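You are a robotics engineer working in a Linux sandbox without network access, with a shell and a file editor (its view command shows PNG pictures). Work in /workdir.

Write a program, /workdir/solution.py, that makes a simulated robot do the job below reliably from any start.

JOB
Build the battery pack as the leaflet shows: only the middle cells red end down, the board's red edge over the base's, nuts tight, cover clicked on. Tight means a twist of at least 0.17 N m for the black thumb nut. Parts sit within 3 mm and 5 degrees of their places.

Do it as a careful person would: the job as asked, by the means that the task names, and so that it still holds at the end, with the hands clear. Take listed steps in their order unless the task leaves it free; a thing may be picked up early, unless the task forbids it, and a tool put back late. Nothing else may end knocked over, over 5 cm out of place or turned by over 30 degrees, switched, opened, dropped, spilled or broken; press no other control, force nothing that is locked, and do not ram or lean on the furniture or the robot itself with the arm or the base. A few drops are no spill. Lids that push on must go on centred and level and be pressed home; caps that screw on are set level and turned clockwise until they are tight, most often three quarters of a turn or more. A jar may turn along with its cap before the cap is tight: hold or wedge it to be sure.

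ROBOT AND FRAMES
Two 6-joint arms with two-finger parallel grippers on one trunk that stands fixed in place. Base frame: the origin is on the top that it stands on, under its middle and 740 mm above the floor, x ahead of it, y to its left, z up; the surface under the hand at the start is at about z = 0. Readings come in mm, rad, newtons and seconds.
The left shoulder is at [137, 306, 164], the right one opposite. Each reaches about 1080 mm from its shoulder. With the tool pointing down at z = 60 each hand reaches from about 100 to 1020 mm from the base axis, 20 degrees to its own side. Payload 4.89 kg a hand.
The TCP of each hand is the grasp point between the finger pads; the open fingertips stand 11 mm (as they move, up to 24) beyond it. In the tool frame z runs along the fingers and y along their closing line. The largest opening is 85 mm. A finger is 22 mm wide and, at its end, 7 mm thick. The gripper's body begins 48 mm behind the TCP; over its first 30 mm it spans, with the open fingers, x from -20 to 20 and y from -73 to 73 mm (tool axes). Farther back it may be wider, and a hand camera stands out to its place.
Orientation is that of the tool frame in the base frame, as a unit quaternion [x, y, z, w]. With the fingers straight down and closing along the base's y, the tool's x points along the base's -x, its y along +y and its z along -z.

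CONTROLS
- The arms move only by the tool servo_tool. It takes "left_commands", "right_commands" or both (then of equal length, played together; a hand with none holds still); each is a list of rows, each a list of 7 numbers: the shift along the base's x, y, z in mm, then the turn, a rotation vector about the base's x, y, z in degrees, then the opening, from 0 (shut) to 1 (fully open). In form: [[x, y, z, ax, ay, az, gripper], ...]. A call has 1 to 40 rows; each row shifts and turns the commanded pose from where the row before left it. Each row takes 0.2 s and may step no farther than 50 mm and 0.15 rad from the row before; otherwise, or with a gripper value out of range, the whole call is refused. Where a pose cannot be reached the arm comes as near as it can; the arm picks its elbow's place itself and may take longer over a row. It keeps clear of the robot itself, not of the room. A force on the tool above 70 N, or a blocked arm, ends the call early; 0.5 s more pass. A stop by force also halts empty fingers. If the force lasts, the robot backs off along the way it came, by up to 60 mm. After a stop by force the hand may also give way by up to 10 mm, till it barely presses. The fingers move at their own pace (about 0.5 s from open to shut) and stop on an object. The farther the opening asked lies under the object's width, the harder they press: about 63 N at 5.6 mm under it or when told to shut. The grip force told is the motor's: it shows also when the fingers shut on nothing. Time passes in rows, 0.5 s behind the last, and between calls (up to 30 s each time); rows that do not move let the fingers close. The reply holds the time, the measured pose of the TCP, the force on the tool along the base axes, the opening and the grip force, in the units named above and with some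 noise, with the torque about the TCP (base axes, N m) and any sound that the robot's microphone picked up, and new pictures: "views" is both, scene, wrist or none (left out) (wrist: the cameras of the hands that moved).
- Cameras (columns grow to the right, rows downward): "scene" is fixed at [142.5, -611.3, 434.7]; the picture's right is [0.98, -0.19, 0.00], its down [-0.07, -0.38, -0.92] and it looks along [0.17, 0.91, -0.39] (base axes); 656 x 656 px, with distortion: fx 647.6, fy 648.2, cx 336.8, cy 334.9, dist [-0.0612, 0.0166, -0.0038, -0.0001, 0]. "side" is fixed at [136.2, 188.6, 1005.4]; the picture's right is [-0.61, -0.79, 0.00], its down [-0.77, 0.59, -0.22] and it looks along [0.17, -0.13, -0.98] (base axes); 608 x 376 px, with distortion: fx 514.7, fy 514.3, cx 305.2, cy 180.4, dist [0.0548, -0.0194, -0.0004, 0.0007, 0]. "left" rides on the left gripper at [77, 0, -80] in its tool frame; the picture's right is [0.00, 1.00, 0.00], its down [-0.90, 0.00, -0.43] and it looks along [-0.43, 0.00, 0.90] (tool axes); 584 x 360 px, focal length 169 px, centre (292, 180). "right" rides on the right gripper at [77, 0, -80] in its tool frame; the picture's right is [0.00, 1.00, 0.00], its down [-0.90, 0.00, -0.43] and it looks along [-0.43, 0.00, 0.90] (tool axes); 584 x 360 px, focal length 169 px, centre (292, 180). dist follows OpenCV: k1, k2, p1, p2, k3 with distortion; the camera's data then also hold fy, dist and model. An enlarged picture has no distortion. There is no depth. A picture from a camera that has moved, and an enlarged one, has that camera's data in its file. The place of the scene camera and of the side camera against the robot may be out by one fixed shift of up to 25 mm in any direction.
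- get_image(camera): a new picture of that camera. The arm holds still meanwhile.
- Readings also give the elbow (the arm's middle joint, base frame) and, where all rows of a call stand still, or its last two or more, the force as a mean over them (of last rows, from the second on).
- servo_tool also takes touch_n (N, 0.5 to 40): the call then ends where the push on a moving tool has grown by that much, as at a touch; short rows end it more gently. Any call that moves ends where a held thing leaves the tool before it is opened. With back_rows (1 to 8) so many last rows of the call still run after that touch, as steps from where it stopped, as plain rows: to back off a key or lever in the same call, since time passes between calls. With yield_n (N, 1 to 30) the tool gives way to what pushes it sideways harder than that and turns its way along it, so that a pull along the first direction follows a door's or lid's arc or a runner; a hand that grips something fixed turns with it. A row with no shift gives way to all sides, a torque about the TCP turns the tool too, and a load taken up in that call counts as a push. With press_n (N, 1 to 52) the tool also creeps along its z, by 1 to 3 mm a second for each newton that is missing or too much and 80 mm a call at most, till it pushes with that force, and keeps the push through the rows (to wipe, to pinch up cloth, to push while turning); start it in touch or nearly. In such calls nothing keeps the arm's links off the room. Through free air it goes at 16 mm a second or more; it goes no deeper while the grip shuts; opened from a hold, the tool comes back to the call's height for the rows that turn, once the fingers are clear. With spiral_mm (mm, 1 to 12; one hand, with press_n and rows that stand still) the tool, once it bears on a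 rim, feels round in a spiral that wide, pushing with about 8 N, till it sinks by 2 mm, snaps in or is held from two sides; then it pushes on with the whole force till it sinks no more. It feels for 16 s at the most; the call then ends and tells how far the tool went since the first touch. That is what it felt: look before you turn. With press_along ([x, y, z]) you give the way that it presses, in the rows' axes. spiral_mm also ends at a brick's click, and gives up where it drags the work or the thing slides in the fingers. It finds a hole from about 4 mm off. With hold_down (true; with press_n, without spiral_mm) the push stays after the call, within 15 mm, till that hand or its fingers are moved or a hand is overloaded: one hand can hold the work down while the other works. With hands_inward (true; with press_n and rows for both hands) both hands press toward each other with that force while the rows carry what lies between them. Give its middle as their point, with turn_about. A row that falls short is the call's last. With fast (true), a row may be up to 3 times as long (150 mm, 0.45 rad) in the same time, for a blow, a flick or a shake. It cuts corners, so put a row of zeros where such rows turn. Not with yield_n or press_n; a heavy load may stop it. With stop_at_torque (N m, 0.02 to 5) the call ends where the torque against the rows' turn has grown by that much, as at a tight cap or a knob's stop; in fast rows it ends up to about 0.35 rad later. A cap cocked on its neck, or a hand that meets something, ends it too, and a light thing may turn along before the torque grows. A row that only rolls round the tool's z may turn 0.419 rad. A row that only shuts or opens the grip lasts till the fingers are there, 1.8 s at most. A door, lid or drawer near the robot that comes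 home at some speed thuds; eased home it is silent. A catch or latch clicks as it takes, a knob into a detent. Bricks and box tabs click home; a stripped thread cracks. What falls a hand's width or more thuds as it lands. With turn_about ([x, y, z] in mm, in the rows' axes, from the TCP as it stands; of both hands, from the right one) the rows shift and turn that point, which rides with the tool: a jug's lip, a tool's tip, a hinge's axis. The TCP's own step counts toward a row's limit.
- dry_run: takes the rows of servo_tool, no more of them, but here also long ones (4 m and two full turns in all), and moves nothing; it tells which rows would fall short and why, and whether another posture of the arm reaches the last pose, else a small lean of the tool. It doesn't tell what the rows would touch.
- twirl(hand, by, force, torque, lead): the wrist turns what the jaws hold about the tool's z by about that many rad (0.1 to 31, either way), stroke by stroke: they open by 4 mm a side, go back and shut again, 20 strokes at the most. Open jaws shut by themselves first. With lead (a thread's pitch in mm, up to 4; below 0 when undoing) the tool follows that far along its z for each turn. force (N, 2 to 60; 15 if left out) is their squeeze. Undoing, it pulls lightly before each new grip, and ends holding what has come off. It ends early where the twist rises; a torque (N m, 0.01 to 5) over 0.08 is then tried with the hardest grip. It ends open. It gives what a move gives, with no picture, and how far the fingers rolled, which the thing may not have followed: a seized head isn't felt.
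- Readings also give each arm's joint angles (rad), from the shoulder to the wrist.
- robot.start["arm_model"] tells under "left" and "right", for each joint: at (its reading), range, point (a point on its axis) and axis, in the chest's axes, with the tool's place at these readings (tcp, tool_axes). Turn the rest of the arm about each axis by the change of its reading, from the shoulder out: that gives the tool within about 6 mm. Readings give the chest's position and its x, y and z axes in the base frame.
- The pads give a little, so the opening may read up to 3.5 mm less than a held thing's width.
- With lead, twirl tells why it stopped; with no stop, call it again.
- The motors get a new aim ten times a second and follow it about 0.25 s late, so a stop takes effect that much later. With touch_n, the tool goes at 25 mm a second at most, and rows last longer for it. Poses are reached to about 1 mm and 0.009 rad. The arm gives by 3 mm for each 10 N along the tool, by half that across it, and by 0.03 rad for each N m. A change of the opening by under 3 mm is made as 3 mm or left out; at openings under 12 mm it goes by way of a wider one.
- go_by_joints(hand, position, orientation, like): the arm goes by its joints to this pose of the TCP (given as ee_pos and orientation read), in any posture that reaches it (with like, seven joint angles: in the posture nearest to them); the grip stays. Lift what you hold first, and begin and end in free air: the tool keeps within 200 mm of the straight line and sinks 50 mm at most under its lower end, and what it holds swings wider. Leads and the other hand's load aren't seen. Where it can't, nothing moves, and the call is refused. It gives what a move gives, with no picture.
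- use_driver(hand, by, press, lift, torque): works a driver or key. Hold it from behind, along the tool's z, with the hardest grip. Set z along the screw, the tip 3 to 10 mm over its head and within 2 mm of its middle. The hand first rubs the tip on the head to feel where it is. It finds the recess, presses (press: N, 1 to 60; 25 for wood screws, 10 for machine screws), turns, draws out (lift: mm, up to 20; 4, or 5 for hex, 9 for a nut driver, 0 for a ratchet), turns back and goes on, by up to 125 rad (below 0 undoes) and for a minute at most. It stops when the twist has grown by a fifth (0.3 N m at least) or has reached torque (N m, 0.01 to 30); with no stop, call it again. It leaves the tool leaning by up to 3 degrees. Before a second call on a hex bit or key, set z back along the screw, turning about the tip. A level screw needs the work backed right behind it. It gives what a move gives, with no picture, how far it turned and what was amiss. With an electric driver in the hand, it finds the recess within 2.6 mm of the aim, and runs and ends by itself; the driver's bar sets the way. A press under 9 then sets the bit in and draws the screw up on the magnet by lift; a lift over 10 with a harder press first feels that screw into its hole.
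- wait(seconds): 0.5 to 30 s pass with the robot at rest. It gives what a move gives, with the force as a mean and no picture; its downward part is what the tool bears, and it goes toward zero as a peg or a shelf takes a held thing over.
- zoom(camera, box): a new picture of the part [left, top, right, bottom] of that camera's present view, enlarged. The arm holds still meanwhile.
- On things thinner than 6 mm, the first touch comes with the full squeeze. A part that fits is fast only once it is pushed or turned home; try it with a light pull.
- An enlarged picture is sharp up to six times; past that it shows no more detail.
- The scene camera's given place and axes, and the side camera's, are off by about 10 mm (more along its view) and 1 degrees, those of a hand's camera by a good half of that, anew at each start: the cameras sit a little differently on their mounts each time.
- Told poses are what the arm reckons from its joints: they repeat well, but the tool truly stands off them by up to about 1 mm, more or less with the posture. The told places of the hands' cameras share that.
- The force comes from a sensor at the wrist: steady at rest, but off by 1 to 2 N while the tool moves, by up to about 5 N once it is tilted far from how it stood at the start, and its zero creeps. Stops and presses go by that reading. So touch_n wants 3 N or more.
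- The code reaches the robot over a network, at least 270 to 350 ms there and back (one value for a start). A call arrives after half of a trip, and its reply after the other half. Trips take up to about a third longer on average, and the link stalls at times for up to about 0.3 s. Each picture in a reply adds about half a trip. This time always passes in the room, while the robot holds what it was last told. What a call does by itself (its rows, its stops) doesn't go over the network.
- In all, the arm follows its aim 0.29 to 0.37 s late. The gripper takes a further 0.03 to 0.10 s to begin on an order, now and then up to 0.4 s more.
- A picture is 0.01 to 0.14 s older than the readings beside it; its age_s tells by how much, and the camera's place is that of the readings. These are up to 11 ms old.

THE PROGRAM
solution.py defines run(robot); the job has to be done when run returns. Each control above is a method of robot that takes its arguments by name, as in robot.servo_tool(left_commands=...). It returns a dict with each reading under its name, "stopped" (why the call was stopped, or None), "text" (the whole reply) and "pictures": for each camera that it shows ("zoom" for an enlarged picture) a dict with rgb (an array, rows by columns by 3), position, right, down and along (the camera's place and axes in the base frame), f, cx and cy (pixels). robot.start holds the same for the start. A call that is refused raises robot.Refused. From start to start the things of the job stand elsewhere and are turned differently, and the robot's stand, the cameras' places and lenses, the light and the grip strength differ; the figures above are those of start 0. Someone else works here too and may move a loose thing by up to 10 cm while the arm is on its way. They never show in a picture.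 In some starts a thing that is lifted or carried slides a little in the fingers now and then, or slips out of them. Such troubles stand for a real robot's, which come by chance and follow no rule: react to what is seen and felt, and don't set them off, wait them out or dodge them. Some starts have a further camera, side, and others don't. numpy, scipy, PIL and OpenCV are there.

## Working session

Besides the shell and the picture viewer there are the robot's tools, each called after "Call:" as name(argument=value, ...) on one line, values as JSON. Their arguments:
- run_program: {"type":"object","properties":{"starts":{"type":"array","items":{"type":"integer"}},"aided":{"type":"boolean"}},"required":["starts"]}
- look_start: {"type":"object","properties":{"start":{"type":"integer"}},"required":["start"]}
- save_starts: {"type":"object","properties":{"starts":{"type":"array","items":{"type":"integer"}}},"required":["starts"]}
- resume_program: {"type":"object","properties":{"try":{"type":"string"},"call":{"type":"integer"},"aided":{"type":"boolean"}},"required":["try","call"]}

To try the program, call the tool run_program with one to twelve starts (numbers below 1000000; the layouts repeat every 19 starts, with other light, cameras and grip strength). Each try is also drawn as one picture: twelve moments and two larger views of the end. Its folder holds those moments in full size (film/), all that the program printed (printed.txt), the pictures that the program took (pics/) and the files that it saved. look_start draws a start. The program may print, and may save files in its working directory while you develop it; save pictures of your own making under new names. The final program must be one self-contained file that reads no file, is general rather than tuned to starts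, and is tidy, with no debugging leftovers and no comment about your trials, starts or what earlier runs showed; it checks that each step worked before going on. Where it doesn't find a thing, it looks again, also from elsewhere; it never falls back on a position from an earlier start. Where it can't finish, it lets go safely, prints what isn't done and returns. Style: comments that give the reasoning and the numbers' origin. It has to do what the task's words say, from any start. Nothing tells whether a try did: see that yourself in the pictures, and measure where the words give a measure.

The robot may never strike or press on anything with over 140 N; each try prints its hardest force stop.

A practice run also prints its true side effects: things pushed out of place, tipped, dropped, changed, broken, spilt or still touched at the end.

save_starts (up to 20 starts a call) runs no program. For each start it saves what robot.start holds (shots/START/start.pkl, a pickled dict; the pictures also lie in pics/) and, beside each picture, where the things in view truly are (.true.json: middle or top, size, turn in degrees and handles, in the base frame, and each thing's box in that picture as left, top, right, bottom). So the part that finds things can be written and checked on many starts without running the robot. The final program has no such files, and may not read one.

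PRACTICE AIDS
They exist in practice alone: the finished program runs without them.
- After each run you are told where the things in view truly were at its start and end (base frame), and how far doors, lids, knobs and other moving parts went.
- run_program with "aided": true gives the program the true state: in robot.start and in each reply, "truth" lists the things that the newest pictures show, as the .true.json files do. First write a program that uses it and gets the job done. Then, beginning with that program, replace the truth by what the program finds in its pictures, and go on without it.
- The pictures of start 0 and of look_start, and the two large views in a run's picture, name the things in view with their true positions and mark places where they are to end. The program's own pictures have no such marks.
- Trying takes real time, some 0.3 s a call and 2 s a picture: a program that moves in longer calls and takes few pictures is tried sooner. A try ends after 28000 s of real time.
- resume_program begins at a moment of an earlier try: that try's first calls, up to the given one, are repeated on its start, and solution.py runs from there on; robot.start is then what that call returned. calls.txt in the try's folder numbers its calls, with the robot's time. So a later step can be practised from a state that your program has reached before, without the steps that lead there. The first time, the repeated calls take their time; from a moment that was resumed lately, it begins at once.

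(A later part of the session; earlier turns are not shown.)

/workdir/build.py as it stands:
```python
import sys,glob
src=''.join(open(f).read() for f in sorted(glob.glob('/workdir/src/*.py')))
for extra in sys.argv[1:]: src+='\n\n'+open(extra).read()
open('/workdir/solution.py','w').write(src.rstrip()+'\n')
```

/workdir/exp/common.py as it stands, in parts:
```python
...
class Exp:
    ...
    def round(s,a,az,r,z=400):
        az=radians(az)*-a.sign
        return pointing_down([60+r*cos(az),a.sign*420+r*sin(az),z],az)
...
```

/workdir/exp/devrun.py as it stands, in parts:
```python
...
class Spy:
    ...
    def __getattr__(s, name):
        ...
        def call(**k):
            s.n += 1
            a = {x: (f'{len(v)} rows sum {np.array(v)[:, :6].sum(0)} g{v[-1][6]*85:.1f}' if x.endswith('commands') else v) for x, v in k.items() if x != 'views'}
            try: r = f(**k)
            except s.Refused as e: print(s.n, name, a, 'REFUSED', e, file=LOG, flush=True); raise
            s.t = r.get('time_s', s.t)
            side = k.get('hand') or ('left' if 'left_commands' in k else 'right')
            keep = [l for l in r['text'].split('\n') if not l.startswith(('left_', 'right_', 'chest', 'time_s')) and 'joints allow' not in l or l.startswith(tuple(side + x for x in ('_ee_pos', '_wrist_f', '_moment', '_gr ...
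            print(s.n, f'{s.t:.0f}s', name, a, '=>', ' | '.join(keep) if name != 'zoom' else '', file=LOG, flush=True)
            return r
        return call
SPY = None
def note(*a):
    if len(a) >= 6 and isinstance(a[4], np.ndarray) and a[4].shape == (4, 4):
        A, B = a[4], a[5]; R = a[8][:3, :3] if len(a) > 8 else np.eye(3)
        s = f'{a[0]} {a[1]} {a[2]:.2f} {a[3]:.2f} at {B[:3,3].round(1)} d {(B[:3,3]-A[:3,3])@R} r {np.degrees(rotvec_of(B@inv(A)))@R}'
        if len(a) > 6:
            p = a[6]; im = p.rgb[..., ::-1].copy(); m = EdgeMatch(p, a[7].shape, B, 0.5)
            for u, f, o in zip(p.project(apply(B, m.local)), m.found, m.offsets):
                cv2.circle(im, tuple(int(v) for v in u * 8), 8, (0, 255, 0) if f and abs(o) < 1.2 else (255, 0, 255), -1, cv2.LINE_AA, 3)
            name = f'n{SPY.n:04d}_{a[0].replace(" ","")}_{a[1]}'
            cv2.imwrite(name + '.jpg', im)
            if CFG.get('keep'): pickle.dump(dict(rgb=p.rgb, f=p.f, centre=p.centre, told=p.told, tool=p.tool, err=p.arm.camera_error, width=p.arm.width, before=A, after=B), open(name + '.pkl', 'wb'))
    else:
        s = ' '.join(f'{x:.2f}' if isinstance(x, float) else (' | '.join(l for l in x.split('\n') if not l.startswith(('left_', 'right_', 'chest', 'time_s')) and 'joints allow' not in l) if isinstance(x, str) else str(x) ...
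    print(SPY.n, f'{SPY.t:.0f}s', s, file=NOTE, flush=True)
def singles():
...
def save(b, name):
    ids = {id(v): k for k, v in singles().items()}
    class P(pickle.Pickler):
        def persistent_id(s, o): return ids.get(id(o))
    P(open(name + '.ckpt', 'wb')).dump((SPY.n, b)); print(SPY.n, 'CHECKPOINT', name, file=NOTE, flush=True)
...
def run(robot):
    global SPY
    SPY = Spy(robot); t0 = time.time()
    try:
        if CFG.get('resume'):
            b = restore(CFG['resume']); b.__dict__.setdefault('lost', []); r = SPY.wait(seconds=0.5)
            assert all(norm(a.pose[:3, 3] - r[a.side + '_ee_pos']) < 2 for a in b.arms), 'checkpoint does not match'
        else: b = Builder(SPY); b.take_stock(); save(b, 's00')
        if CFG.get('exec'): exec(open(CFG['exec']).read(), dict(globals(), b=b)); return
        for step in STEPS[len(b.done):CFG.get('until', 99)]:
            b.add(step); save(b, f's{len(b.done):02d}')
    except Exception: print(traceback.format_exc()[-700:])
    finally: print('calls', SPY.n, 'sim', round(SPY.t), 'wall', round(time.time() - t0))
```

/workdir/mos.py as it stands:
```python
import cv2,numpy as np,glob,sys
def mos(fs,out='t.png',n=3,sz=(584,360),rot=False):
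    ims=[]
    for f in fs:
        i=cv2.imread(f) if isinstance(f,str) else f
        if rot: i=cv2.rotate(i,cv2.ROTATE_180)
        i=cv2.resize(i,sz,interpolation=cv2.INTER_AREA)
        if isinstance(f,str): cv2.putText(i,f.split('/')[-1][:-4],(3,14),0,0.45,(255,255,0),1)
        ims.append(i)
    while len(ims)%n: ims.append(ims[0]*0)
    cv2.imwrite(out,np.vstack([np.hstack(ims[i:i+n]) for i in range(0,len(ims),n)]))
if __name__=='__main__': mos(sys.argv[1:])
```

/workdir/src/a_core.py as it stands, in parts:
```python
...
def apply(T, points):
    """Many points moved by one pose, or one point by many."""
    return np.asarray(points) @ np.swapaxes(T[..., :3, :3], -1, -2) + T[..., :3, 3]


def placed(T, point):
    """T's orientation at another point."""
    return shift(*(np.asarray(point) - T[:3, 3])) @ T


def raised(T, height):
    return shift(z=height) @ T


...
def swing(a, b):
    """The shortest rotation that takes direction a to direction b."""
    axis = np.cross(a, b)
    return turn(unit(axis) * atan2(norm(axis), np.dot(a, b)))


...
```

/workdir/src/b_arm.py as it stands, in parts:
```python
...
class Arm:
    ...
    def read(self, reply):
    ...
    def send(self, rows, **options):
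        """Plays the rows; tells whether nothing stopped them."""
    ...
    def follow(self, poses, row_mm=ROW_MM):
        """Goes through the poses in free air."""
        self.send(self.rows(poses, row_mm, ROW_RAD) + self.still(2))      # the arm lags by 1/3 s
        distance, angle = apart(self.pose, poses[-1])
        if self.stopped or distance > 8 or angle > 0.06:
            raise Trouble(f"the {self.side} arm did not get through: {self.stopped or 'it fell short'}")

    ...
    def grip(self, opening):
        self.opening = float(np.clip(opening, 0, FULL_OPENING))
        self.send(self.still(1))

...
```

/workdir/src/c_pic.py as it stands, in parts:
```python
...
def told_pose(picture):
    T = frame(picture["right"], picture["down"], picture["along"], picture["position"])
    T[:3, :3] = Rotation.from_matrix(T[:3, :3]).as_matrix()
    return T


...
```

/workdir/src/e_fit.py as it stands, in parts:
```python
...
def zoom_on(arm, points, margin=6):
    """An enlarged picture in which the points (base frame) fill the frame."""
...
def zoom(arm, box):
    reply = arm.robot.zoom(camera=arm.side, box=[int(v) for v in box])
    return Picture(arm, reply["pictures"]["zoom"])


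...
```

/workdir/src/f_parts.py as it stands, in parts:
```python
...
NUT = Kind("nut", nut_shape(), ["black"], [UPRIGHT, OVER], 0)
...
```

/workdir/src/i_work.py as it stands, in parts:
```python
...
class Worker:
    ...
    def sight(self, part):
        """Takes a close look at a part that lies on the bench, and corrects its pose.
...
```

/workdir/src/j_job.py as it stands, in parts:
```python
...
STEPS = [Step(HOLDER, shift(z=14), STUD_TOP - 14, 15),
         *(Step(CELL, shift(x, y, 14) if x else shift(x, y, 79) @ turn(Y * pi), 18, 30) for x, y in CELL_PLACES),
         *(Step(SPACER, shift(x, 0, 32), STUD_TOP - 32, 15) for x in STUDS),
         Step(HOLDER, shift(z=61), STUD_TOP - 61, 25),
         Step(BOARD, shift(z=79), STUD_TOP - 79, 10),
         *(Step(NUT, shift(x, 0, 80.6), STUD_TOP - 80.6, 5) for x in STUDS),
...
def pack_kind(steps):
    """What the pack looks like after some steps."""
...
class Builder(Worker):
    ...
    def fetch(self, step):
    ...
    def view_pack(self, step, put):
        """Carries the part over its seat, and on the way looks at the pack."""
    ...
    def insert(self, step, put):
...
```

```bash
cd /workdir; python - <<'E'
p='exp/devrun.py'; s=open(p).read()
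s=s.replace("b.__dict__.setdefault('lost', []);","b.__dict__.setdefault('lost', []); b.pack.kind = pack_kind(b.done); b.pack.pose[2, 3] = min(b.pack.pose[2, 3], 1);")
open(p,'w').write(s)
E
cat > exp/nut1.py <<'E'
step=STEPS[11]
put=b.fetch(step);b.view_pack(step,put);arm=b.arm
b.insert(step,put)
save(b,'nuton')
def snap(name):
    p=zoom_on(arm,apply(put.pose,NUT.skin),25);cv2.imwrite(name+'_h.png',p.rgb[...,::-1])
    c=SPY.start['pictures']['scene'];r=SPY.get_image(camera='scene')['pictures']['scene'];T=told_pose(r)
    u=apply(inv(T),apply(put.pose,NUT.middle));u=r['f']*u[:2]/u[2]+[r['cx'],r['cy']]
    r=SPY.zoom(camera='scene',box=[int(v) for v in (*(u-55),*(u+55))]);cv2.imwrite(name+'_s.png',r['pictures']['zoom']['rgb'][...,::-1])
snap('a')
for i in range(3):
    arm.read(SPY.twirl(hand=arm.side,by=6.28,force=15,torque=0.05,lead=0.8))
    note('twirl',arm.text,arm.pose[:3,3],arm.width,arm.force,arm.moment);snap(f'b{i}')
E
echo '{"keep":1,"exec":"/workdir/exp/nut1.py","resume":"/workdir/runs/019_start0/s11.ckpt"}' > cfg.json; python build.py exp/devrun.py
```

```text
(no output)
```

Call:
resume_program(try="019_start0", call=484)

```text
start 0: the program ran to its end; ended at 829 s after 29 calls; force stops 0; side effects: pack nut0 is still touched; picture: runs/021_start0/film.png
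truly, at the start (base frame, mm): battery pack base middle [252.0, 118.0, 44.0], turned -84.0 degrees; cell holder middle [342.0, 246.0, 9.0], turned -176.0 degrees; cell holder middle [341.0, 380.0, 9.0], turned 83.0 degrees; teal cell middle [178.0, -38.0, 38.0], turned 82.0 degrees; teal cell middle [184.0, 3.0, 38.0], turned 152.0 degrees; teal cell middle [177.0, -157.0, 32.0], turned -12.0 degrees; teal cell middle [266.0, 12.0, 32.0], turned -156.0 degrees; teal cell middle [217.0, -86.0, 38.0], turned 2.0 degrees; teal cell middle [223.0, -45.0, 38.0], turned 72.0 degrees; blue spacer middle [238.0, 287.0, 15.0], turned 85.0 degrees; blue spacer middle [306.0, -117.0, 15.0], turned 15.0 degrees; green contact board middle [452.0, -39.0, 16.0], turned 176.0 degrees; black thumb nut middle [418.0, 160.0, 8.0], turned 79.0 degrees; black thumb nut middle [478.0, 221.0, 8.0], turned -55.0 degrees; yellow blade fuse middle [346.0, -25.0, 3.0], turned -99.0 degrees; purple balance module middle [145.0, 109.0, 7.0], turned 10.0 degrees
truly, at the end (base frame, mm): battery pack base middle [253.0, 118.0, 44.0], turned -84.0 degrees; cell holder middle [253.0, 118.0, 23.0], turned 96.0 degrees; cell holder middle [253.0, 118.0, 70.0], turned 96.0 degrees; teal cell middle [238.0, 92.0, 46.0], turned -24.0 degrees; teal cell middle [273.0, 96.0, 46.0], turned -169.0 degrees; teal cell middle [236.0, 116.0, 46.0], turned -25.0 degrees; teal cell middle [233.0, 140.0, 46.0], turned 75.0 degrees; blue spacer middle [248.0, 165.0, 47.0], turned 84.0 degrees; blue spacer middle [258.0, 72.0, 47.0], turned 27.0 degrees; green contact board middle [253.0, 118.0, 86.0], turned -84.0 degrees; black thumb nut middle [248.0, 165.0, 94.0], turned 74.0 degrees; black thumb nut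 middle [478.0, 221.0, 8.0], turned -55.0 degrees; yellow blade fuse middle [346.0, -25.0, 3.0], turned -99.0 degrees; purple balance module middle [145.0, 109.0, 7.0], turned 10.0 degrees; orange pack cover middle [474.0, 338.0, 66.0], turned -93.0 degrees; fuse block middle [398.0, 63.0, 7.0], turned -90.0 degrees
Traceback (most recent call last):
  File "solution.py", line 1927, in run
    if CFG.get('exec'): exec(open(CFG['exec']).read(), dict(globals(), b=b)); return
                        ~~~~^^^^^^^^^^^^^^^^^^^^^^^^^^^^^^^^^^^^^^^^^^^^^^^^
  File "<string>", line 10, in <module>
  File "<string>", line 7, in snap
KeyError: 'scene'

calls 513 sim 828 wall 55
```

```bash
cd /workdir; R=$(ls -d runs/* | tail -1); cut -c1-700 $R/notes.txt; python -c "
from mos import mos
import glob
mos(sorted(glob.glob('$R/*_h.png'))+sorted(glob.glob('$R/*_s.png')),'/tmp/m.png',4,(450,400))"
```

```text
488 789s chosen nut right 0 45 11.50 [0. 0. 0.] 35 5.90
489 789s sight nut 0.91 1.00 at [418.  159.5   0.1] d [0.55 0.05 0.02] r [ 0.05 -0.14  1.16]
493 795s sight nut 0.89 1.00 at [418.  159.7   0.1] d [0.05 0.2  0.01] r [ 0.23 -0.11 -0.  ]
496 802s gripped nut 23.20 0.00 at [-0.1 -0.3 32.5] d [-0.07 -0.32 -0.18] r [  -0.47   -0.45 -120.15]
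501 809s sight pack 0.79 0.76 at [253.  118.1   0.8] d [ 0.04 -0.48 -0.22] r [-0.38  0.09 -0.11]
504 812s in hand nut 0.93 0.87 at [248.7 164.8 108.3] d [-0.13 -0.25  0.01] r [-0.36  0.04 -0.  ]
511 825s settled nut 0.00 0.00 at [247.8 164.9 125.6] d [-0.7  -0.38  0.42] r [-0.15 -0.04  0.08]
512 828s nut on 4.82 [1.6 0.7 0.1]
512 CHECKPOINT nuton
```

```bash
cd /workdir; cat > exp/snap.py <<'E'
def snap(name,point,half=55):
    arm=b.arm
    p=zoom_on(arm,point+np.array([[-20,-20,-15],[20,20,15]]),25);cv2.imwrite(name+'_h.png',p.rgb[...,::-1])
    if not hasattr(SPY,'scene'.upper()+'_') if False else 'scene' not in SPY.__dict__: SPY.scene=SPY.get_image(camera='scene')['pictures']['scene']
    r=SPY.scene;u=apply(inv(told_pose(r)),point);u=r['f']*u[:2]/u[2]+[r['cx'],r['cy']]
    r=SPY.zoom(camera='scene',box=[int(v) for v in (*(u-half),*(u+half))]);cv2.imwrite(name+'_s.png',r['pictures']['zoom']['rgb'][...,::-1])
E
cat > exp/nut1.py <<'E'
exec(open('/workdir/exp/snap.py').read())
arm=b.arm;P=arm.pose[:3,3]-24*Z
snap('a',P)
for i in range(3):
    arm.read(SPY.twirl(hand=arm.side,by=6.28,force=15,torque=0.05,lead=0.8))
    note('twirl',arm.text,arm.pose[:3,3],arm.width,arm.force,arm.moment);snap(f'b{i}',P)
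E
echo '{"keep":1,"exec":"/workdir/exp/nut1.py","resume":"/workdir/runs/021_start0/nuton.ckpt"}' > cfg.json; python build.py exp/devrun.py
```

```text
(no output)
```

Call:
resume_program(try="021_start0", call=512)

```text
start 0: the program ran to its end; ended at 927 s after 13 calls; force stops 0; side effects: none; picture: runs/022_start0/film.png
truly, at the start (base frame, mm): battery pack base middle [252.0, 118.0, 44.0], turned -84.0 degrees; cell holder middle [342.0, 246.0, 9.0], turned -176.0 degrees; cell holder middle [341.0, 380.0, 9.0], turned 83.0 degrees; teal cell middle [178.0, -38.0, 38.0], turned 82.0 degrees; teal cell middle [184.0, 3.0, 38.0], turned 152.0 degrees; teal cell middle [177.0, -157.0, 32.0], turned -12.0 degrees; teal cell middle [266.0, 12.0, 32.0], turned -156.0 degrees; teal cell middle [217.0, -86.0, 38.0], turned 2.0 degrees; teal cell middle [223.0, -45.0, 38.0], turned 72.0 degrees; blue spacer middle [238.0, 287.0, 15.0], turned 85.0 degrees; blue spacer middle [306.0, -117.0, 15.0], turned 15.0 degrees; green contact board middle [452.0, -39.0, 16.0], turned 176.0 degrees; black thumb nut middle [418.0, 160.0, 8.0], turned 79.0 degrees; black thumb nut middle [478.0, 221.0, 8.0], turned -55.0 degrees; yellow blade fuse middle [346.0, -25.0, 3.0], turned -99.0 degrees; purple balance module middle [145.0, 109.0, 7.0], turned 10.0 degrees
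truly, at the end (base frame, mm): battery pack base middle [252.0, 119.0, 44.0], turned -85.0 degrees; cell holder middle [252.0, 119.0, 23.0], turned 95.0 degrees; cell holder middle [252.0, 119.0, 70.0], turned 95.0 degrees; teal cell middle [237.0, 93.0, 46.0], turned -25.0 degrees; teal cell middle [272.0, 96.0, 46.0], turned -171.0 degrees; teal cell middle [235.0, 117.0, 46.0], turned -26.0 degrees; teal cell middle [233.0, 141.0, 46.0], turned 74.0 degrees; blue spacer middle [248.0, 166.0, 47.0], turned 83.0 degrees; blue spacer middle [255.0, 73.0, 47.0], turned 26.0 degrees; green contact board middle [252.0, 119.0, 86.0], turned -85.0 degrees; black thumb nut middle [248.0, 166.0, 92.0], turned 76.0 degrees; black thumb nut middle [478.0, 221.0, 8.0], turned -55.0 degrees; yellow blade fuse middle [346.0, -25.0, 3.0], turned -99.0 degrees; purple balance module middle [145.0, 109.0, 7.0], turned 10.0 degrees; orange pack cover middle [474.0, 338.0, 66.0], turned -93.0 degrees; fuse block middle [398.0, 63.0, 7.0], turned -90.0 degrees
calls 525 sim 925 wall 428
```

```bash
cd /workdir; R=$(ls -d runs/* | tail -1); cut -c1-700 $R/notes.txt; python -c "
from mos import mos
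import glob
mos(sorted(glob.glob('$R/*_h.png'))+sorted(glob.glob('$R/*_s.png')),'/tmp/m.png',4,(450,400))"
```

```text
517 863s twirl fingers rolled: 6.283 | strokes: 3 [247.8 165.4 117.8] 34.80 [ 0.6 -0.1 -0.5] [ 0.01  0.11 -0.01]
520 894s twirl fingers rolled: 6.283 | strokes: 3 [247.6 166.6 117.3] 34.80 [ 1.   0.3 -0.5] [-0.05  0.15  0.01]
523 925s twirl fingers rolled: 6.283 | strokes: 3 [247.7 165.9 116.2] 34.80 [-0.3 -0.1 -1.2] [ 0.   -0.01  0.01]
```

```bash
cd /workdir; tail -14 runs/022_start0/calls.txt | cut -c1-200; ls -l --time-style=full-iso runs/022_start0/*.png | awk '{print $7,$9}' | sort
```

```text
512 828.4 s servo_tool
513 829.9 s wait
514 830.3 s zoom
515 830.9 s get_image
516 831.5 s zoom
517 862.9 s twirl
518 863.3 s zoom
519 863.8 s zoom
520 894.0 s twirl
521 894.3 s zoom
522 894.8 s zoom
523 925.3 s twirl
524 925.6 s zoom
525 926.2 s zoom
00:00:00.000000000 runs/022_start0/film.png
00:33:41.003713705 runs/022_start0/a_h.png
00:33:53.267714291 runs/022_start0/a_s.png
00:36:20.151721313 runs/022_start0/b0_h.png
00:36:21.231721365 runs/022_start0/b0_s.png
00:38:34.439727733 runs/022_start0/b1_h.png
00:38:35.271727773 runs/022_start0/b1_s.png
00:40:32.971733399 runs/022_start0/b2_h.png
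00:40:34.043733451 runs/022_start0/b2_s.png
```

View /tmp/m.png

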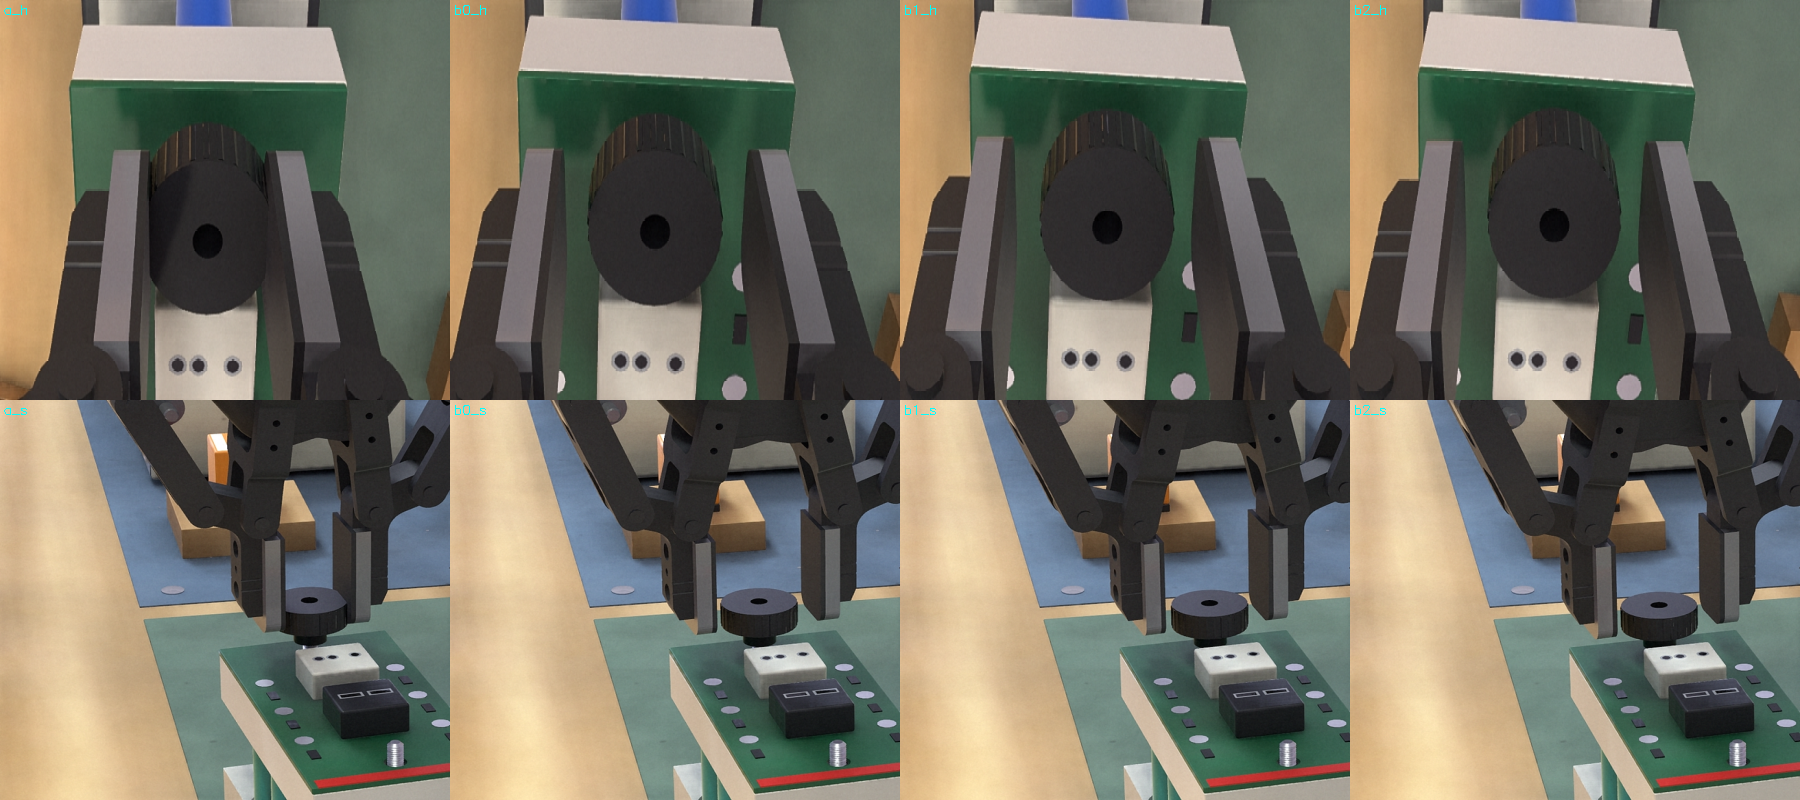

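```bash
cd /workdir; python - <<'E'
p='exp/devrun.py'; s=open(p).read()
s=s.replace("print(s.n, f'{s.t:.0f}s', name, a, '=>',","print(s.n, f'{s.t:.0f}s w{time.time() - T00:.0f}', name, a, '=>',").replace("SPY = None\n","SPY = None; T00 = time.time()\n")
s=s.replace("print(SPY.n, f'{SPY.t:.0f}s', s, file=NOTE","print(SPY.n, f'{SPY.t:.0f}s w{time.time() - T00:.0f}', s, file=NOTE")
open(p,'w').write(s)
E
cat > exp/nut1.py <<'E'
arm=b.arm
note('limits',arm.limits[5],arm.q,arm.pose[:3,3])
def roll(angle,step,opening):
    n=ceil(abs(angle)/step);return [[0.,0.,0.,*map(float,np.degrees(arm.pose[:3,2]*angle/n)),opening/85]]*n
def st(o,dz=0): return [[0.,0.,float(dz),0.,0.,0.,o/85]]
def rep(t): note(t,arm.stopped,arm.pose[:3,3],round(arm.q[5],2),arm.width,arm.force,arm.moment)
q0=arm.q[5]
lo,hi=arm.limits[5]+[.1,-.1]
arm.send(st(33)+roll(lo-q0,.4,33)+st(33)*2);rep('back')
for i in range(4):
    arm.send(st(22));rep('shut')
    arm.send(st(22,-.4)+roll(hi-arm.q[5],.4,22)+st(22)*2,stop_at_torque=0.06);rep('turn')
    arm.send(st(33)+st(33,-.3)+roll(lo-arm.q[5],.4,33)+st(33)*2);rep('back')
save(b,'four')
E
echo '{"keep":1,"exec":"/workdir/exp/nut1.py","resume":"/workdir/runs/021_start0/nuton.ckpt"}' > cfg.json; python build.py exp/devrun.py
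```

```text
(no output)
```

Call:
resume_program(try="021_start0", call=512)

```text
start 0: the program ran to its end; ended at 871 s after 14 calls; force stops 0; side effects: none; picture: runs/023_start0/film.png
truly, at the start (base frame, mm): battery pack base middle [252.0, 118.0, 44.0], turned -84.0 degrees; cell holder middle [342.0, 246.0, 9.0], turned -176.0 degrees; cell holder middle [341.0, 380.0, 9.0], turned 83.0 degrees; teal cell middle [178.0, -38.0, 38.0], turned 82.0 degrees; teal cell middle [184.0, 3.0, 38.0], turned 152.0 degrees; teal cell middle [177.0, -157.0, 32.0], turned -12.0 degrees; teal cell middle [266.0, 12.0, 32.0], turned -156.0 degrees; teal cell middle [217.0, -86.0, 38.0], turned 2.0 degrees; teal cell middle [223.0, -45.0, 38.0], turned 72.0 degrees; blue spacer middle [238.0, 287.0, 15.0], turned 85.0 degrees; blue spacer middle [306.0, -117.0, 15.0], turned 15.0 degrees; green contact board middle [452.0, -39.0, 16.0], turned 176.0 degrees; black thumb nut middle [418.0, 160.0, 8.0], turned 79.0 degrees; black thumb nut middle [478.0, 221.0, 8.0], turned -55.0 degrees; yellow blade fuse middle [346.0, -25.0, 3.0], turned -99.0 degrees; purple balance module middle [145.0, 109.0, 7.0], turned 10.0 degrees
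truly, at the end (base frame, mm): battery pack base middle [253.0, 118.0, 44.0], turned -84.0 degrees; cell holder middle [253.0, 118.0, 23.0], turned 96.0 degrees; cell holder middle [253.0, 118.0, 70.0], turned 96.0 degrees; teal cell middle [238.0, 92.0, 46.0], turned -24.0 degrees; teal cell middle [273.0, 96.0, 46.0], turned -169.0 degrees; teal cell middle [236.0, 116.0, 46.0], turned -25.0 degrees; teal cell middle [233.0, 140.0, 46.0], turned 75.0 degrees; blue spacer middle [248.0, 165.0, 47.0], turned 84.0 degrees; blue spacer middle [258.0, 72.0, 47.0], turned 27.0 degrees; green contact board middle [253.0, 118.0, 86.0], turned -84.0 degrees; black thumb nut middle [248.0, 165.0, 93.0], turned -150.0 degrees; black thumb nut middle [478.0, 221.0, 8.0], turned -55.0 degrees; yellow blade fuse middle [346.0, -25.0, 3.0], turned -99.0 degrees; purple balance module middle [145.0, 109.0, 7.0], turned 10.0 degrees; orange pack cover middle [474.0, 338.0, 66.0], turned -93.0 degrees; fuse block middle [398.0, 63.0, 7.0], turned -90.0 degrees
calls 526 sim 871 wall 205
```

```bash
cd /workdir; R=$(ls -d runs/* | tail -1); cut -c1-400 $R/notes.txt
```

```text
513 830s w25 limits [-3.05  3.05] [1.04 0.39 1.7  2.08 1.56 2.5 ] [248.  165.1 118.6]
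514 835s w33 back None [248.4 165.1 118.5] -2.96 33.10 [ 1.   0.1 -0.3] [-0.03  0.14  0.  ]
515 836s w41 shut None [248.2 165.5 118.7] -2.95 23.20 [ 0.7  0.7 -0.2] [-0.02  0.1   0.  ]
516 839s w70 turn stopped in row 7 (right hand): the torque grew by the amount asked; the commanded pose is now the measured one [248.2 164.8 118.4] -1.28 23.20 [-0.2 -0.5 -0.7] [-0.01  0.02  0.05]
517 842s w75 back None [248.2 165.  118.3] -3.02 32.90 [ 0.5  0.2 -0.7] [-0.07  0.09  0.  ]
518 844s w82 shut None [248.  165.2 118.4] -3.02 23.20 [ 0.4  0.3 -0.9] [-0.09  0.08  0.  ]
519 852s w144 turn None [248.3 165.  117.7] 2.95 23.20 [ 0.1 -0.5  0. ] [0.04 0.18 0.  ]
520 857s w152 back None [248.4 165.2 117.5] -2.95 33.60 [ 0.5  0.6 -0.6] [-0.09  0.1   0.  ]
521 859s w158 shut None [248.4 165.2 117.6] -2.95 24.80 [ 0.3  0.3 -0.5] [-0.05  0.05  0.01]
522 860s w170 turn stopped in row 4 (right hand): the torque grew by the amount asked; the commanded pose is now the measured one [248.4 165.1 117.6] -2.59 24.80 [1.4 0.6 0. ] [-0.14  0.24  0.  ]
523 862s w174 back None [248.3 165.1 117.4] -3.00 33.10 [ 1.   0.2 -0.6] [-0.03  0.16 -0.01]
524 864s w180 shut None [248.3 165.1 117.5] -3.00 23.20 [ 1.   0.1 -0.3] [-0.03  0.12  0.  ]
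525 868s w212 turn stopped in row 9 (right hand): the torque grew by the amount asked; the commanded pose is now the measured one [248.3 165.5 117.1] -0.59 23.20 [ 0.3 -0.2 -0.5] [0.   0.04 0.04]
526 871s w219 back None [248.2 165.5 116.9] -3.01 32.90 [ 0.4  0.9 -0.7] [-0.14  0.08  0.  ]
526 CHECKPOINT four
```

```bash
cd /workdir
cat > exp/nut1.py <<'E'
exec(open('/workdir/exp/snap.py').read())
arm=b.arm
def roll(angle,step,opening):
    n=ceil(abs(angle)/step);return [[0.,0.,0.,*map(float,np.degrees(arm.pose[:3,2]*angle/n)),opening/85]]*n
def st(o,dz=0): return [[0.,0.,float(dz),0.,0.,0.,o/85]]
def rep(t): note(t,arm.stopped and arm.stopped[:60],arm.pose[:3,3],round(arm.q[5],2),arm.width,arm.force,arm.moment)
lo,hi=arm.limits[5]+[.1,-.1]
def back(): arm.send(st(33)+st(33,-.55)+roll(lo-arm.q[5],.41,33)+st(33)*2);rep('back')
for i in range(4):
    o=[22,22,24,24][i]
    arm.send(st(o)+roll(hi-arm.q[5],.41,o)+st(o)*1,**({'fast':True} if i%2 else {}));rep('quick')
    back()
save(b,'near')
for i in range(3):
    arm.send(st(22));rep('shut')
    ok=arm.send(roll(hi-arm.q[5],.41,22)+st(22)*2,stop_at_torque=0.1);rep('turn')
    if not ok: break
    back()
save(b,'seat')
for i in range(5):
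    arm.send(roll(.05,.41,22)+st(22)*3);rep('more')
    if abs(arm.moment[2])>.3: break
E
echo '{"keep":1,"exec":"/workdir/exp/nut1.py","resume":"/workdir/runs/023_start0/four.ckpt"}' > cfg.json; python build.py exp/devrun.py
```

```text
(no output)
```

Call:
resume_program(try="023_start0", call=526)

```text
start 0: the program ran to its end; ended at 954 s after 23 calls; force stops 0; side effects: none; picture: runs/024_start0/film.png
truly, at the start (base frame, mm): battery pack base middle [252.0, 118.0, 44.0], turned -84.0 degrees; cell holder middle [342.0, 246.0, 9.0], turned -176.0 degrees; cell holder middle [341.0, 380.0, 9.0], turned 83.0 degrees; teal cell middle [178.0, -38.0, 38.0], turned 82.0 degrees; teal cell middle [184.0, 3.0, 38.0], turned 152.0 degrees; teal cell middle [177.0, -157.0, 32.0], turned -12.0 degrees; teal cell middle [266.0, 12.0, 32.0], turned -156.0 degrees; teal cell middle [217.0, -86.0, 38.0], turned 2.0 degrees; teal cell middle [223.0, -45.0, 38.0], turned 72.0 degrees; blue spacer middle [238.0, 287.0, 15.0], turned 85.0 degrees; blue spacer middle [306.0, -117.0, 15.0], turned 15.0 degrees; green contact board middle [452.0, -39.0, 16.0], turned 176.0 degrees; black thumb nut middle [418.0, 160.0, 8.0], turned 79.0 degrees; black thumb nut middle [478.0, 221.0, 8.0], turned -55.0 degrees; yellow blade fuse middle [346.0, -25.0, 3.0], turned -99.0 degrees; purple balance module middle [145.0, 109.0, 7.0], turned 10.0 degrees
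truly, at the end (base frame, mm): battery pack base middle [270.0, 129.0, 44.0], turned -114.0 degrees; cell holder middle [270.0, 129.0, 23.0], turned 66.0 degrees; cell holder middle [270.0, 129.0, 70.0], turned 66.0 degrees; teal cell middle [296.0, 143.0, 46.0], turned 76.0 degrees; teal cell middle [286.0, 122.0, 46.0], turned 131.0 degrees; teal cell middle [245.0, 115.0, 46.0], turned -57.0 degrees; teal cell middle [276.0, 100.0, 46.0], turned 163.0 degrees; blue spacer middle [289.0, 172.0, 47.0], turned 53.0 degrees; blue spacer middle [250.0, 87.0, 47.0], turned -3.0 degrees; green contact board middle [270.0, 129.0, 86.0], turned -114.0 degrees; black thumb nut middle [289.0, 172.0, 90.0], turned -151.0 degrees; black thumb nut middle [478.0, 221.0, 8.0], turned -55.0 degrees; yellow blade fuse middle [346.0, -25.0, 3.0], turned -99.0 degrees; purple balance module middle [145.0, 109.0, 7.0], turned 10.0 degrees; orange pack cover middle [474.0, 338.0, 66.0], turned -93.0 degrees; fuse block middle [398.0, 63.0, 7.0], turned -90.0 degrees
calls 549 sim 954 wall 413
```

```bash
cd /workdir; R=$(ls -d runs/* | tail -1); cut -c1-400 $R/notes.txt
```

```text
528 877s w256 quick None [248.1 165.4 116.2] 2.95 23.20 [ 1.   0.4 -3.1] [-0.03  0.12  0.03]
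529 882s w268 back None [248.  165.8 115.8] -2.95 32.90 [ 0.4  0.3 -0.9] [-0.03  0.07  0.01]
530 887s w303 quick None [248.8 165.6 115.9] 2.95 24.80 [ 0.9  3.8 -1.6] [0.03 0.07 0.04]
531 892s w330 back None [248.  165.6 115.7] -2.96 33.10 [ 0.8 -0.7 -1.1] [ 0.06  0.12 -0.02]
532 896s w371 quick None [248.7 165.6 115.8] 2.95 24.80 [ 2.2  0.4 -0.9] [-0.03  0.15  0.  ]
533 902s w408 back None [248.3 163.9 118.6] -2.95 33.10 [-1.4 -5.9  8. ] [-0.25 -0.09 -0.16]
534 906s w457 quick None [247.9 165.8 116.5] 2.95 24.00 [-1.7  0.9  2.8] [0.08 0.04 0.02]
535 911s w496 back None [247.8 164.8 115.4] -2.96 33.10 [-0.4 -2.2  2.8] [-0.03 -0.02 -0.06]
535 CHECKPOINT near
536 913s w502 shut None [248.  165.8 114.5] -2.96 22.30 [ 0.6  0.  -0.7] [-0.02  0.11  0.01]
537 918s w505 turn None [248.1 165.6 114.3] 2.96 22.30 [ 0.2  0.2 -0.7] [-0.04  0.07 -0.01]
538 922s w543 back None [247.9 165.  115.6] -2.96 33.10 [-2.5 -1.   3.1] [-0.13 -0.07 -0.03]
539 924s w550 shut None [248.  165.  113.4] -2.95 22.30 [ 0.1  0.5 -0.9] [-0.11  0.04  0.  ]
540 929s w553 turn None [247.9 164.9 114.2] 2.95 22.30 [ 0.6  0.  -1.1] [-0.01  0.09 -0.01]
541 934s w585 back None [247.8 165.1 112.8] -2.96 33.10 [-2.4 -0.4 -0.6] [ 0.04  0.07 -0.01]
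542 935s w590 shut None [248.3 164.9 112.6] -2.95 22.10 [ 0.2  0.4 -0.7] [-0.03  0.04  0.01]
543 940s w592 turn None [248.4 164.9 113. ] 2.95 22.10 [ 0.3 -0.1 -1. ] [0.01 0.05 0.  ]
544 945s w622 back None [248.  165.2 112. ] -2.96 33.10 [-2.5 -0.7 -0.5] [ 0.07  0.08 -0.03]
544 CHECKPOINT seat
545 947s w627 more None [248.2 165.2 112.1] -2.91 22.10 [ 0.5 -0.5 -0.6] [0.07 0.09 0.  ]
546 949s w629 more None [248.2 165.3 112.5] -2.85 22.10 [-0.3  0.  -0.3] [ 0.01 -0.05  0.01]
547 950s w630 more None [248.2 165.3 112.5] -2.81 22.10 [ 0.9  0.  -0.7] [-0.01  0.14 -0.01]
548 952s w631 more None [248.2 165.3 112.4] -2.76 22.10 [ 0.2  0.2 -0.9] [-0.03  0.03  0.01]
549 954s w632 more None [248.3 165.3 112.4] -2.70 22.10 [ 0.7 -0.5 -0.7] [ 0.05  0.13 -0.02]
```

```bash
cd /workdir
cat > exp/nut1.py <<'E'
exec(open('/workdir/exp/snap.py').read())
arm=b.arm
def roll(angle,step,opening):
    n=ceil(abs(angle)/step);return [[0.,0.,0.,*map(float,np.degrees(-Z*angle/n)),opening/85]]*n
def st(o): return [[0.,0.,0.,0.,0.,0.,o/85]]
def rep(t): note(t,arm.stopped and arm.stopped[:60],arm.pose[:3,3],round(arm.q[5],2),arm.width,arm.force,arm.moment)
lo,hi=arm.limits[5]+[.1,-.1]
P=np.array([248.2,165.2,118.0])
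def centre(o,z=0):
    arm.opening=o;arm.follow([placed(swing(arm.pose[:3,2],-Z)@arm.pose,P+z*Z)])
for i in range(8):
    centre(33)
    if i==4: save(b,'near')
    arm.send(st(21))
    ok=arm.send(roll(hi-arm.q[5],.41,21)+st(21),stop_at_torque=0.1);rep('turn')
    if not ok and i>3: break
    arm.send(st(33)+roll(lo-arm.q[5],.41,33)+st(33));rep('back')
arm.opening=21
save(b,'seat')
snap('a',P-24*Z)
E
echo '{"keep":1,"exec":"/workdir/exp/nut1.py","resume":"/workdir/runs/023_start0/four.ckpt"}' > cfg.json; python build.py exp/devrun.py
```

```text
(no output)
```

Call:
resume_program(try="023_start0", call=526)

```text
start 0: the program ran to its end; ended at 939 s after 23 calls; force stops 0; side effects: pack nut0 is still touched; picture: runs/025_start0/film.png
truly, at the start (base frame, mm): battery pack base middle [252.0, 118.0, 44.0], turned -84.0 degrees; cell holder middle [342.0, 246.0, 9.0], turned -176.0 degrees; cell holder middle [341.0, 380.0, 9.0], turned 83.0 degrees; teal cell middle [178.0, -38.0, 38.0], turned 82.0 degrees; teal cell middle [184.0, 3.0, 38.0], turned 152.0 degrees; teal cell middle [177.0, -157.0, 32.0], turned -12.0 degrees; teal cell middle [266.0, 12.0, 32.0], turned -156.0 degrees; teal cell middle [217.0, -86.0, 38.0], turned 2.0 degrees; teal cell middle [223.0, -45.0, 38.0], turned 72.0 degrees; blue spacer middle [238.0, 287.0, 15.0], turned 85.0 degrees; blue spacer middle [306.0, -117.0, 15.0], turned 15.0 degrees; green contact board middle [452.0, -39.0, 16.0], turned 176.0 degrees; black thumb nut middle [418.0, 160.0, 8.0], turned 79.0 degrees; black thumb nut middle [478.0, 221.0, 8.0], turned -55.0 degrees; yellow blade fuse middle [346.0, -25.0, 3.0], turned -99.0 degrees; purple balance module middle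 [145.0, 109.0, 7.0], turned 10.0 degrees
truly, at the end (base frame, mm): battery pack base middle [253.0, 119.0, 44.0], turned -84.0 degrees; cell holder middle [253.0, 118.0, 23.0], turned 96.0 degrees; cell holder middle [253.0, 119.0, 70.0], turned 96.0 degrees; teal cell middle [238.0, 93.0, 46.0], turned -24.0 degrees; teal cell middle [273.0, 96.0, 46.0], turned -169.0 degrees; teal cell middle [236.0, 116.0, 46.0], turned -25.0 degrees; teal cell middle [234.0, 141.0, 46.0], turned 75.0 degrees; blue spacer middle [258.0, 72.0, 47.0], turned 27.0 degrees; green contact board middle [254.0, 118.0, 86.0], turned -84.0 degrees; black thumb nut middle [248.0, 165.0, 89.0], turned 83.0 degrees; black thumb nut middle [478.0, 221.0, 8.0], turned -55.0 degrees; yellow blade fuse middle [346.0, -25.0, 3.0], turned -99.0 degrees; purple balance module middle [145.0, 109.0, 7.0], turned 10.0 degrees; orange pack cover middle [474.0, 338.0, 66.0], turned -93.0 degrees; fuse block middle [398.0, 63.0, 7.0], turned -90.0 degrees; cell block middle [201.0, -41.0, 12.0], turned -98.0 degrees
calls 549 sim 937 wall 265
```

```bash
cd /workdir; R=$(ls -d runs/* | tail -1); cut -c1-400 $R/notes.txt
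```

```text
530 882s w63 turn None [247.9 165.1 117.4] 2.95 23.20 [ 0.4 -0.5 -1.7] [-0.02  0.05  0.01]
531 888s w71 back None [247.9 165.5 118.2] -2.96 33.60 [ 0.6  0.1 -1.1] [-0.05  0.11  0.  ]
534 896s w111 turn None [248.3 164.9 117.4] 2.95 24.80 [ 0.4  0.3 -1. ] [-0.05  0.1   0.03]
535 900s w116 back None [248.1 164.9 118. ] -2.94 32.90 [ 0.4  0.3 -1. ] [-0.06  0.1   0.  ]
538 909s w160 turn None [249.  164.8 117.2] 2.96 23.20 [ 0.3  0.2 -0.7] [-0.01  0.05  0.02]
539 913s w166 back None [248.7 164.8 117.4] -2.96 33.60 [ 0.7  0.6 -1. ] [-0.09  0.13  0.  ]
542 924s w220 turn None [247.9 164.7 117.4] 2.95 24.80 [ 0.1 -0.4 -1.2] [-0.03  0.02  0.03]
543 929s w228 back None [247.9 165.5 118.3] -2.95 32.90 [-0.3  1.  -0.5] [-0.14 -0.02  0.  ]
544 CHECKPOINT near
546 937s w264 turn stopped in row 11 (right hand): the torque grew by the amoun [248.4 165.5 118. ] 0.79 23.20 [ 0.6 -0.2  0. ] [ 0.07  0.09 -0.09]
546 CHECKPOINT seat
```

```bash
cd /workdir; cat > exp/nut1.py <<'E'
exec(open('/workdir/exp/snap.py').read())
arm=b.arm
def roll(angle,step,opening):
    n=ceil(abs(angle)/step);return [[0.,0.,0.,*map(float,np.degrees(-Z*angle/n)),opening/85]]*n
def st(o): return [[0.,0.,0.,0.,0.,0.,o/85]]
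def rep(t): note(t,arm.stopped and arm.stopped[:60],arm.pose[:3,3],round(arm.q[5],3),arm.width,arm.force,arm.moment,arm.text)
rep('start')
for i in range(8):
    arm.send(st(19)*2+roll(.08,.04,19)+st(19)*3,press_n=12);rep('more')
    if abs(arm.moment[2])>.27: break
arm.send([[0,0,3.,0,0,0,19/85]]+st(19)*2);rep('up')
arm.grip(33);rep('open');arm.follow([raised(arm.pose,55)],10);b.held=None
b.sight(b.pack)
E
echo '{"keep":1,"exec":"/workdir/exp/nut1.py","resume":"/workdir/runs/025_start0/seat.ckpt"}' > cfg.json; python build.py exp/devrun.py
```

```text
(no output)
```

Call:
resume_program(try="025_start0", call=546)

```text
start 0: the program ran to its end; ended at 965 s after 13 calls; force stops 0; side effects: none; picture: runs/026_start0/film.png
truly, at the start (base frame, mm): battery pack base middle [252.0, 118.0, 44.0], turned -84.0 degrees; cell holder middle [342.0, 246.0, 9.0], turned -176.0 degrees; cell holder middle [341.0, 380.0, 9.0], turned 83.0 degrees; teal cell middle [178.0, -38.0, 38.0], turned 82.0 degrees; teal cell middle [184.0, 3.0, 38.0], turned 152.0 degrees; teal cell middle [177.0, -157.0, 32.0], turned -12.0 degrees; teal cell middle [266.0, 12.0, 32.0], turned -156.0 degrees; teal cell middle [217.0, -86.0, 38.0], turned 2.0 degrees; teal cell middle [223.0, -45.0, 38.0], turned 72.0 degrees; blue spacer middle [238.0, 287.0, 15.0], turned 85.0 degrees; blue spacer middle [306.0, -117.0, 15.0], turned 15.0 degrees; green contact board middle [452.0, -39.0, 16.0], turned 176.0 degrees; black thumb nut middle [418.0, 160.0, 8.0], turned 79.0 degrees; black thumb nut middle [478.0, 221.0, 8.0], turned -55.0 degrees; yellow blade fuse middle [346.0, -25.0, 3.0], turned -99.0 degrees; purple balance module middle [145.0, 109.0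, 7.0], turned 10.0 degrees
truly, at the end (base frame, mm): battery pack base middle [253.0, 119.0, 44.0], turned -84.0 degrees; cell holder middle [253.0, 119.0, 23.0], turned 96.0 degrees; cell holder middle [253.0, 119.0, 70.0], turned 95.0 degrees; teal cell middle [238.0, 93.0, 46.0], turned -24.0 degrees; teal cell middle [273.0, 96.0, 46.0], turned -170.0 degrees; teal cell middle [236.0, 117.0, 46.0], turned -25.0 degrees; teal cell middle [234.0, 141.0, 46.0], turned 74.0 degrees; blue spacer middle [257.0, 73.0, 47.0], turned 27.0 degrees; green contact board middle [253.0, 119.0, 86.0], turned -84.0 degrees; black thumb nut middle [248.0, 166.0, 89.0], turned 47.0 degrees; black thumb nut middle [478.0, 221.0, 8.0], turned -55.0 degrees; yellow blade fuse middle [346.0, -25.0, 3.0], turned -99.0 degrees; purple balance module middle [145.0, 109.0, 7.0], turned 10.0 degrees; orange pack cover middle [474.0, 338.0, 66.0], turned -93.0 degrees; fuse block middle [398.0, 63.0, 7.0], turned -90.0 degrees; cell block middle [201.0, -41.0, 12.0], turned -98.0 degrees
calls 559 sim 964 wall 94
```

```bash
cd /workdir; R=$(ls -d runs/* | tail -1); cut -c1-400 $R/notes.txt
```

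```text
547 938s w261 start stopped in row 11 (right hand): the torque grew by the amoun [248.4 165.5 118. ] 0.79 23.20 [ 0.6 -0.2  0. ] [ 0.07  0.09 -0.09] stopped in row 11 (right hand): the torque grew by the amount asked; the commanded pose is now the measured one
548 941s w272 more None [248.3 165.5 117.9] 0.85 23.20 [-0.5 -3.5 11.1] [-0.03  0.2   0.04] 
549 944s w281 more None [248.3 165.5 117.8] 0.93 23.20 [-1.6 -4.2 13.1] [-0.02  0.11  0.07] 
550 946s w291 more None [248.4 165.6 117.8] 1.01 23.20 [-1.4 -3.4 12.5] [-0.1   0.16  0.09] 
551 948s w301 more None [248.4 165.6 117.8] 1.09 23.20 [-1.7 -2.8 11. ] [-0.1   0.06  0.11] 
552 951s w310 more None [248.4 165.6 117.8] 1.17 23.20 [-1.2 -2.5 10.5] [-0.14  0.1   0.1 ] 
553 953s w320 more None [248.6 165.6 117.7] 1.24 23.20 [-1.1 -3.4 12.7] [-0.2   0.2   0.13] 
554 956s w329 more None [248.6 165.7 117.7] 1.33 23.20 [-0.6 -3.7 13. ] [-0.11  0.26  0.13] 
555 958s w338 more None [248.6 165.7 117.7] 1.40 23.20 [-0.9 -3.8 12.9] [-0.13  0.21  0.14] 
556 960s w343 up None [248.6 165.7 117.7] 1.40 23.20 [ 0.1 -1.4  4.1] [-0.07  0.15  0.08] 
557 962s w348 open None [248.6 165.7 117.6] 1.40 33.10 [ 0.6 -0.1 -0.9] [0.   0.11 0.02] 
559 964s w350 sight pack 0.77 0.83 at [252.9 119.    1. ] d [-0.02  0.92  0.27] r [ 0.27  0.21 -0.23]
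```

```bash
cd /workdir
cat > exp/nut1.py <<'E'
arm=b.arm
def roll(angle,step,opening):
    n=ceil(abs(angle)/step);return [[0.,0.,0.,*map(float,np.degrees(-Z*angle/n)),opening/85]]*n
def st(o): return [[0.,0.,0.,0.,0.,0.,o/85]]
def rep(t): note(t,arm.stopped and arm.stopped[:60],arm.pose[:3,3],round(arm.q[5],3),arm.width,arm.force,arm.moment,arm.text)
for i in range(8):
    arm.send(st(19)*(2 if i==0 else 0)+roll(.26,.13,19)+st(19)*3,press_n=15);rep('more')
    if abs(arm.moment[2])>.36: break
arm.send([[0,0,5.5,0,0,0,19/85]]+st(19)*2);rep('up')
arm.grip(33);rep('open');arm.follow([raised(arm.pose,55)],10)
nut=b.held;b.held=None;b.bench.parts.remove(nut);b.done.append(STEPS[11]);b.pack.kind=pack_kind(b.done)
b.sight(b.pack);save(b,'s12')
E
echo '{"keep":1,"exec":"/workdir/exp/nut1.py","resume":"/workdir/runs/025_start0/seat.ckpt"}' > cfg.json; python build.py exp/devrun.py
```

```text
(no output)
```

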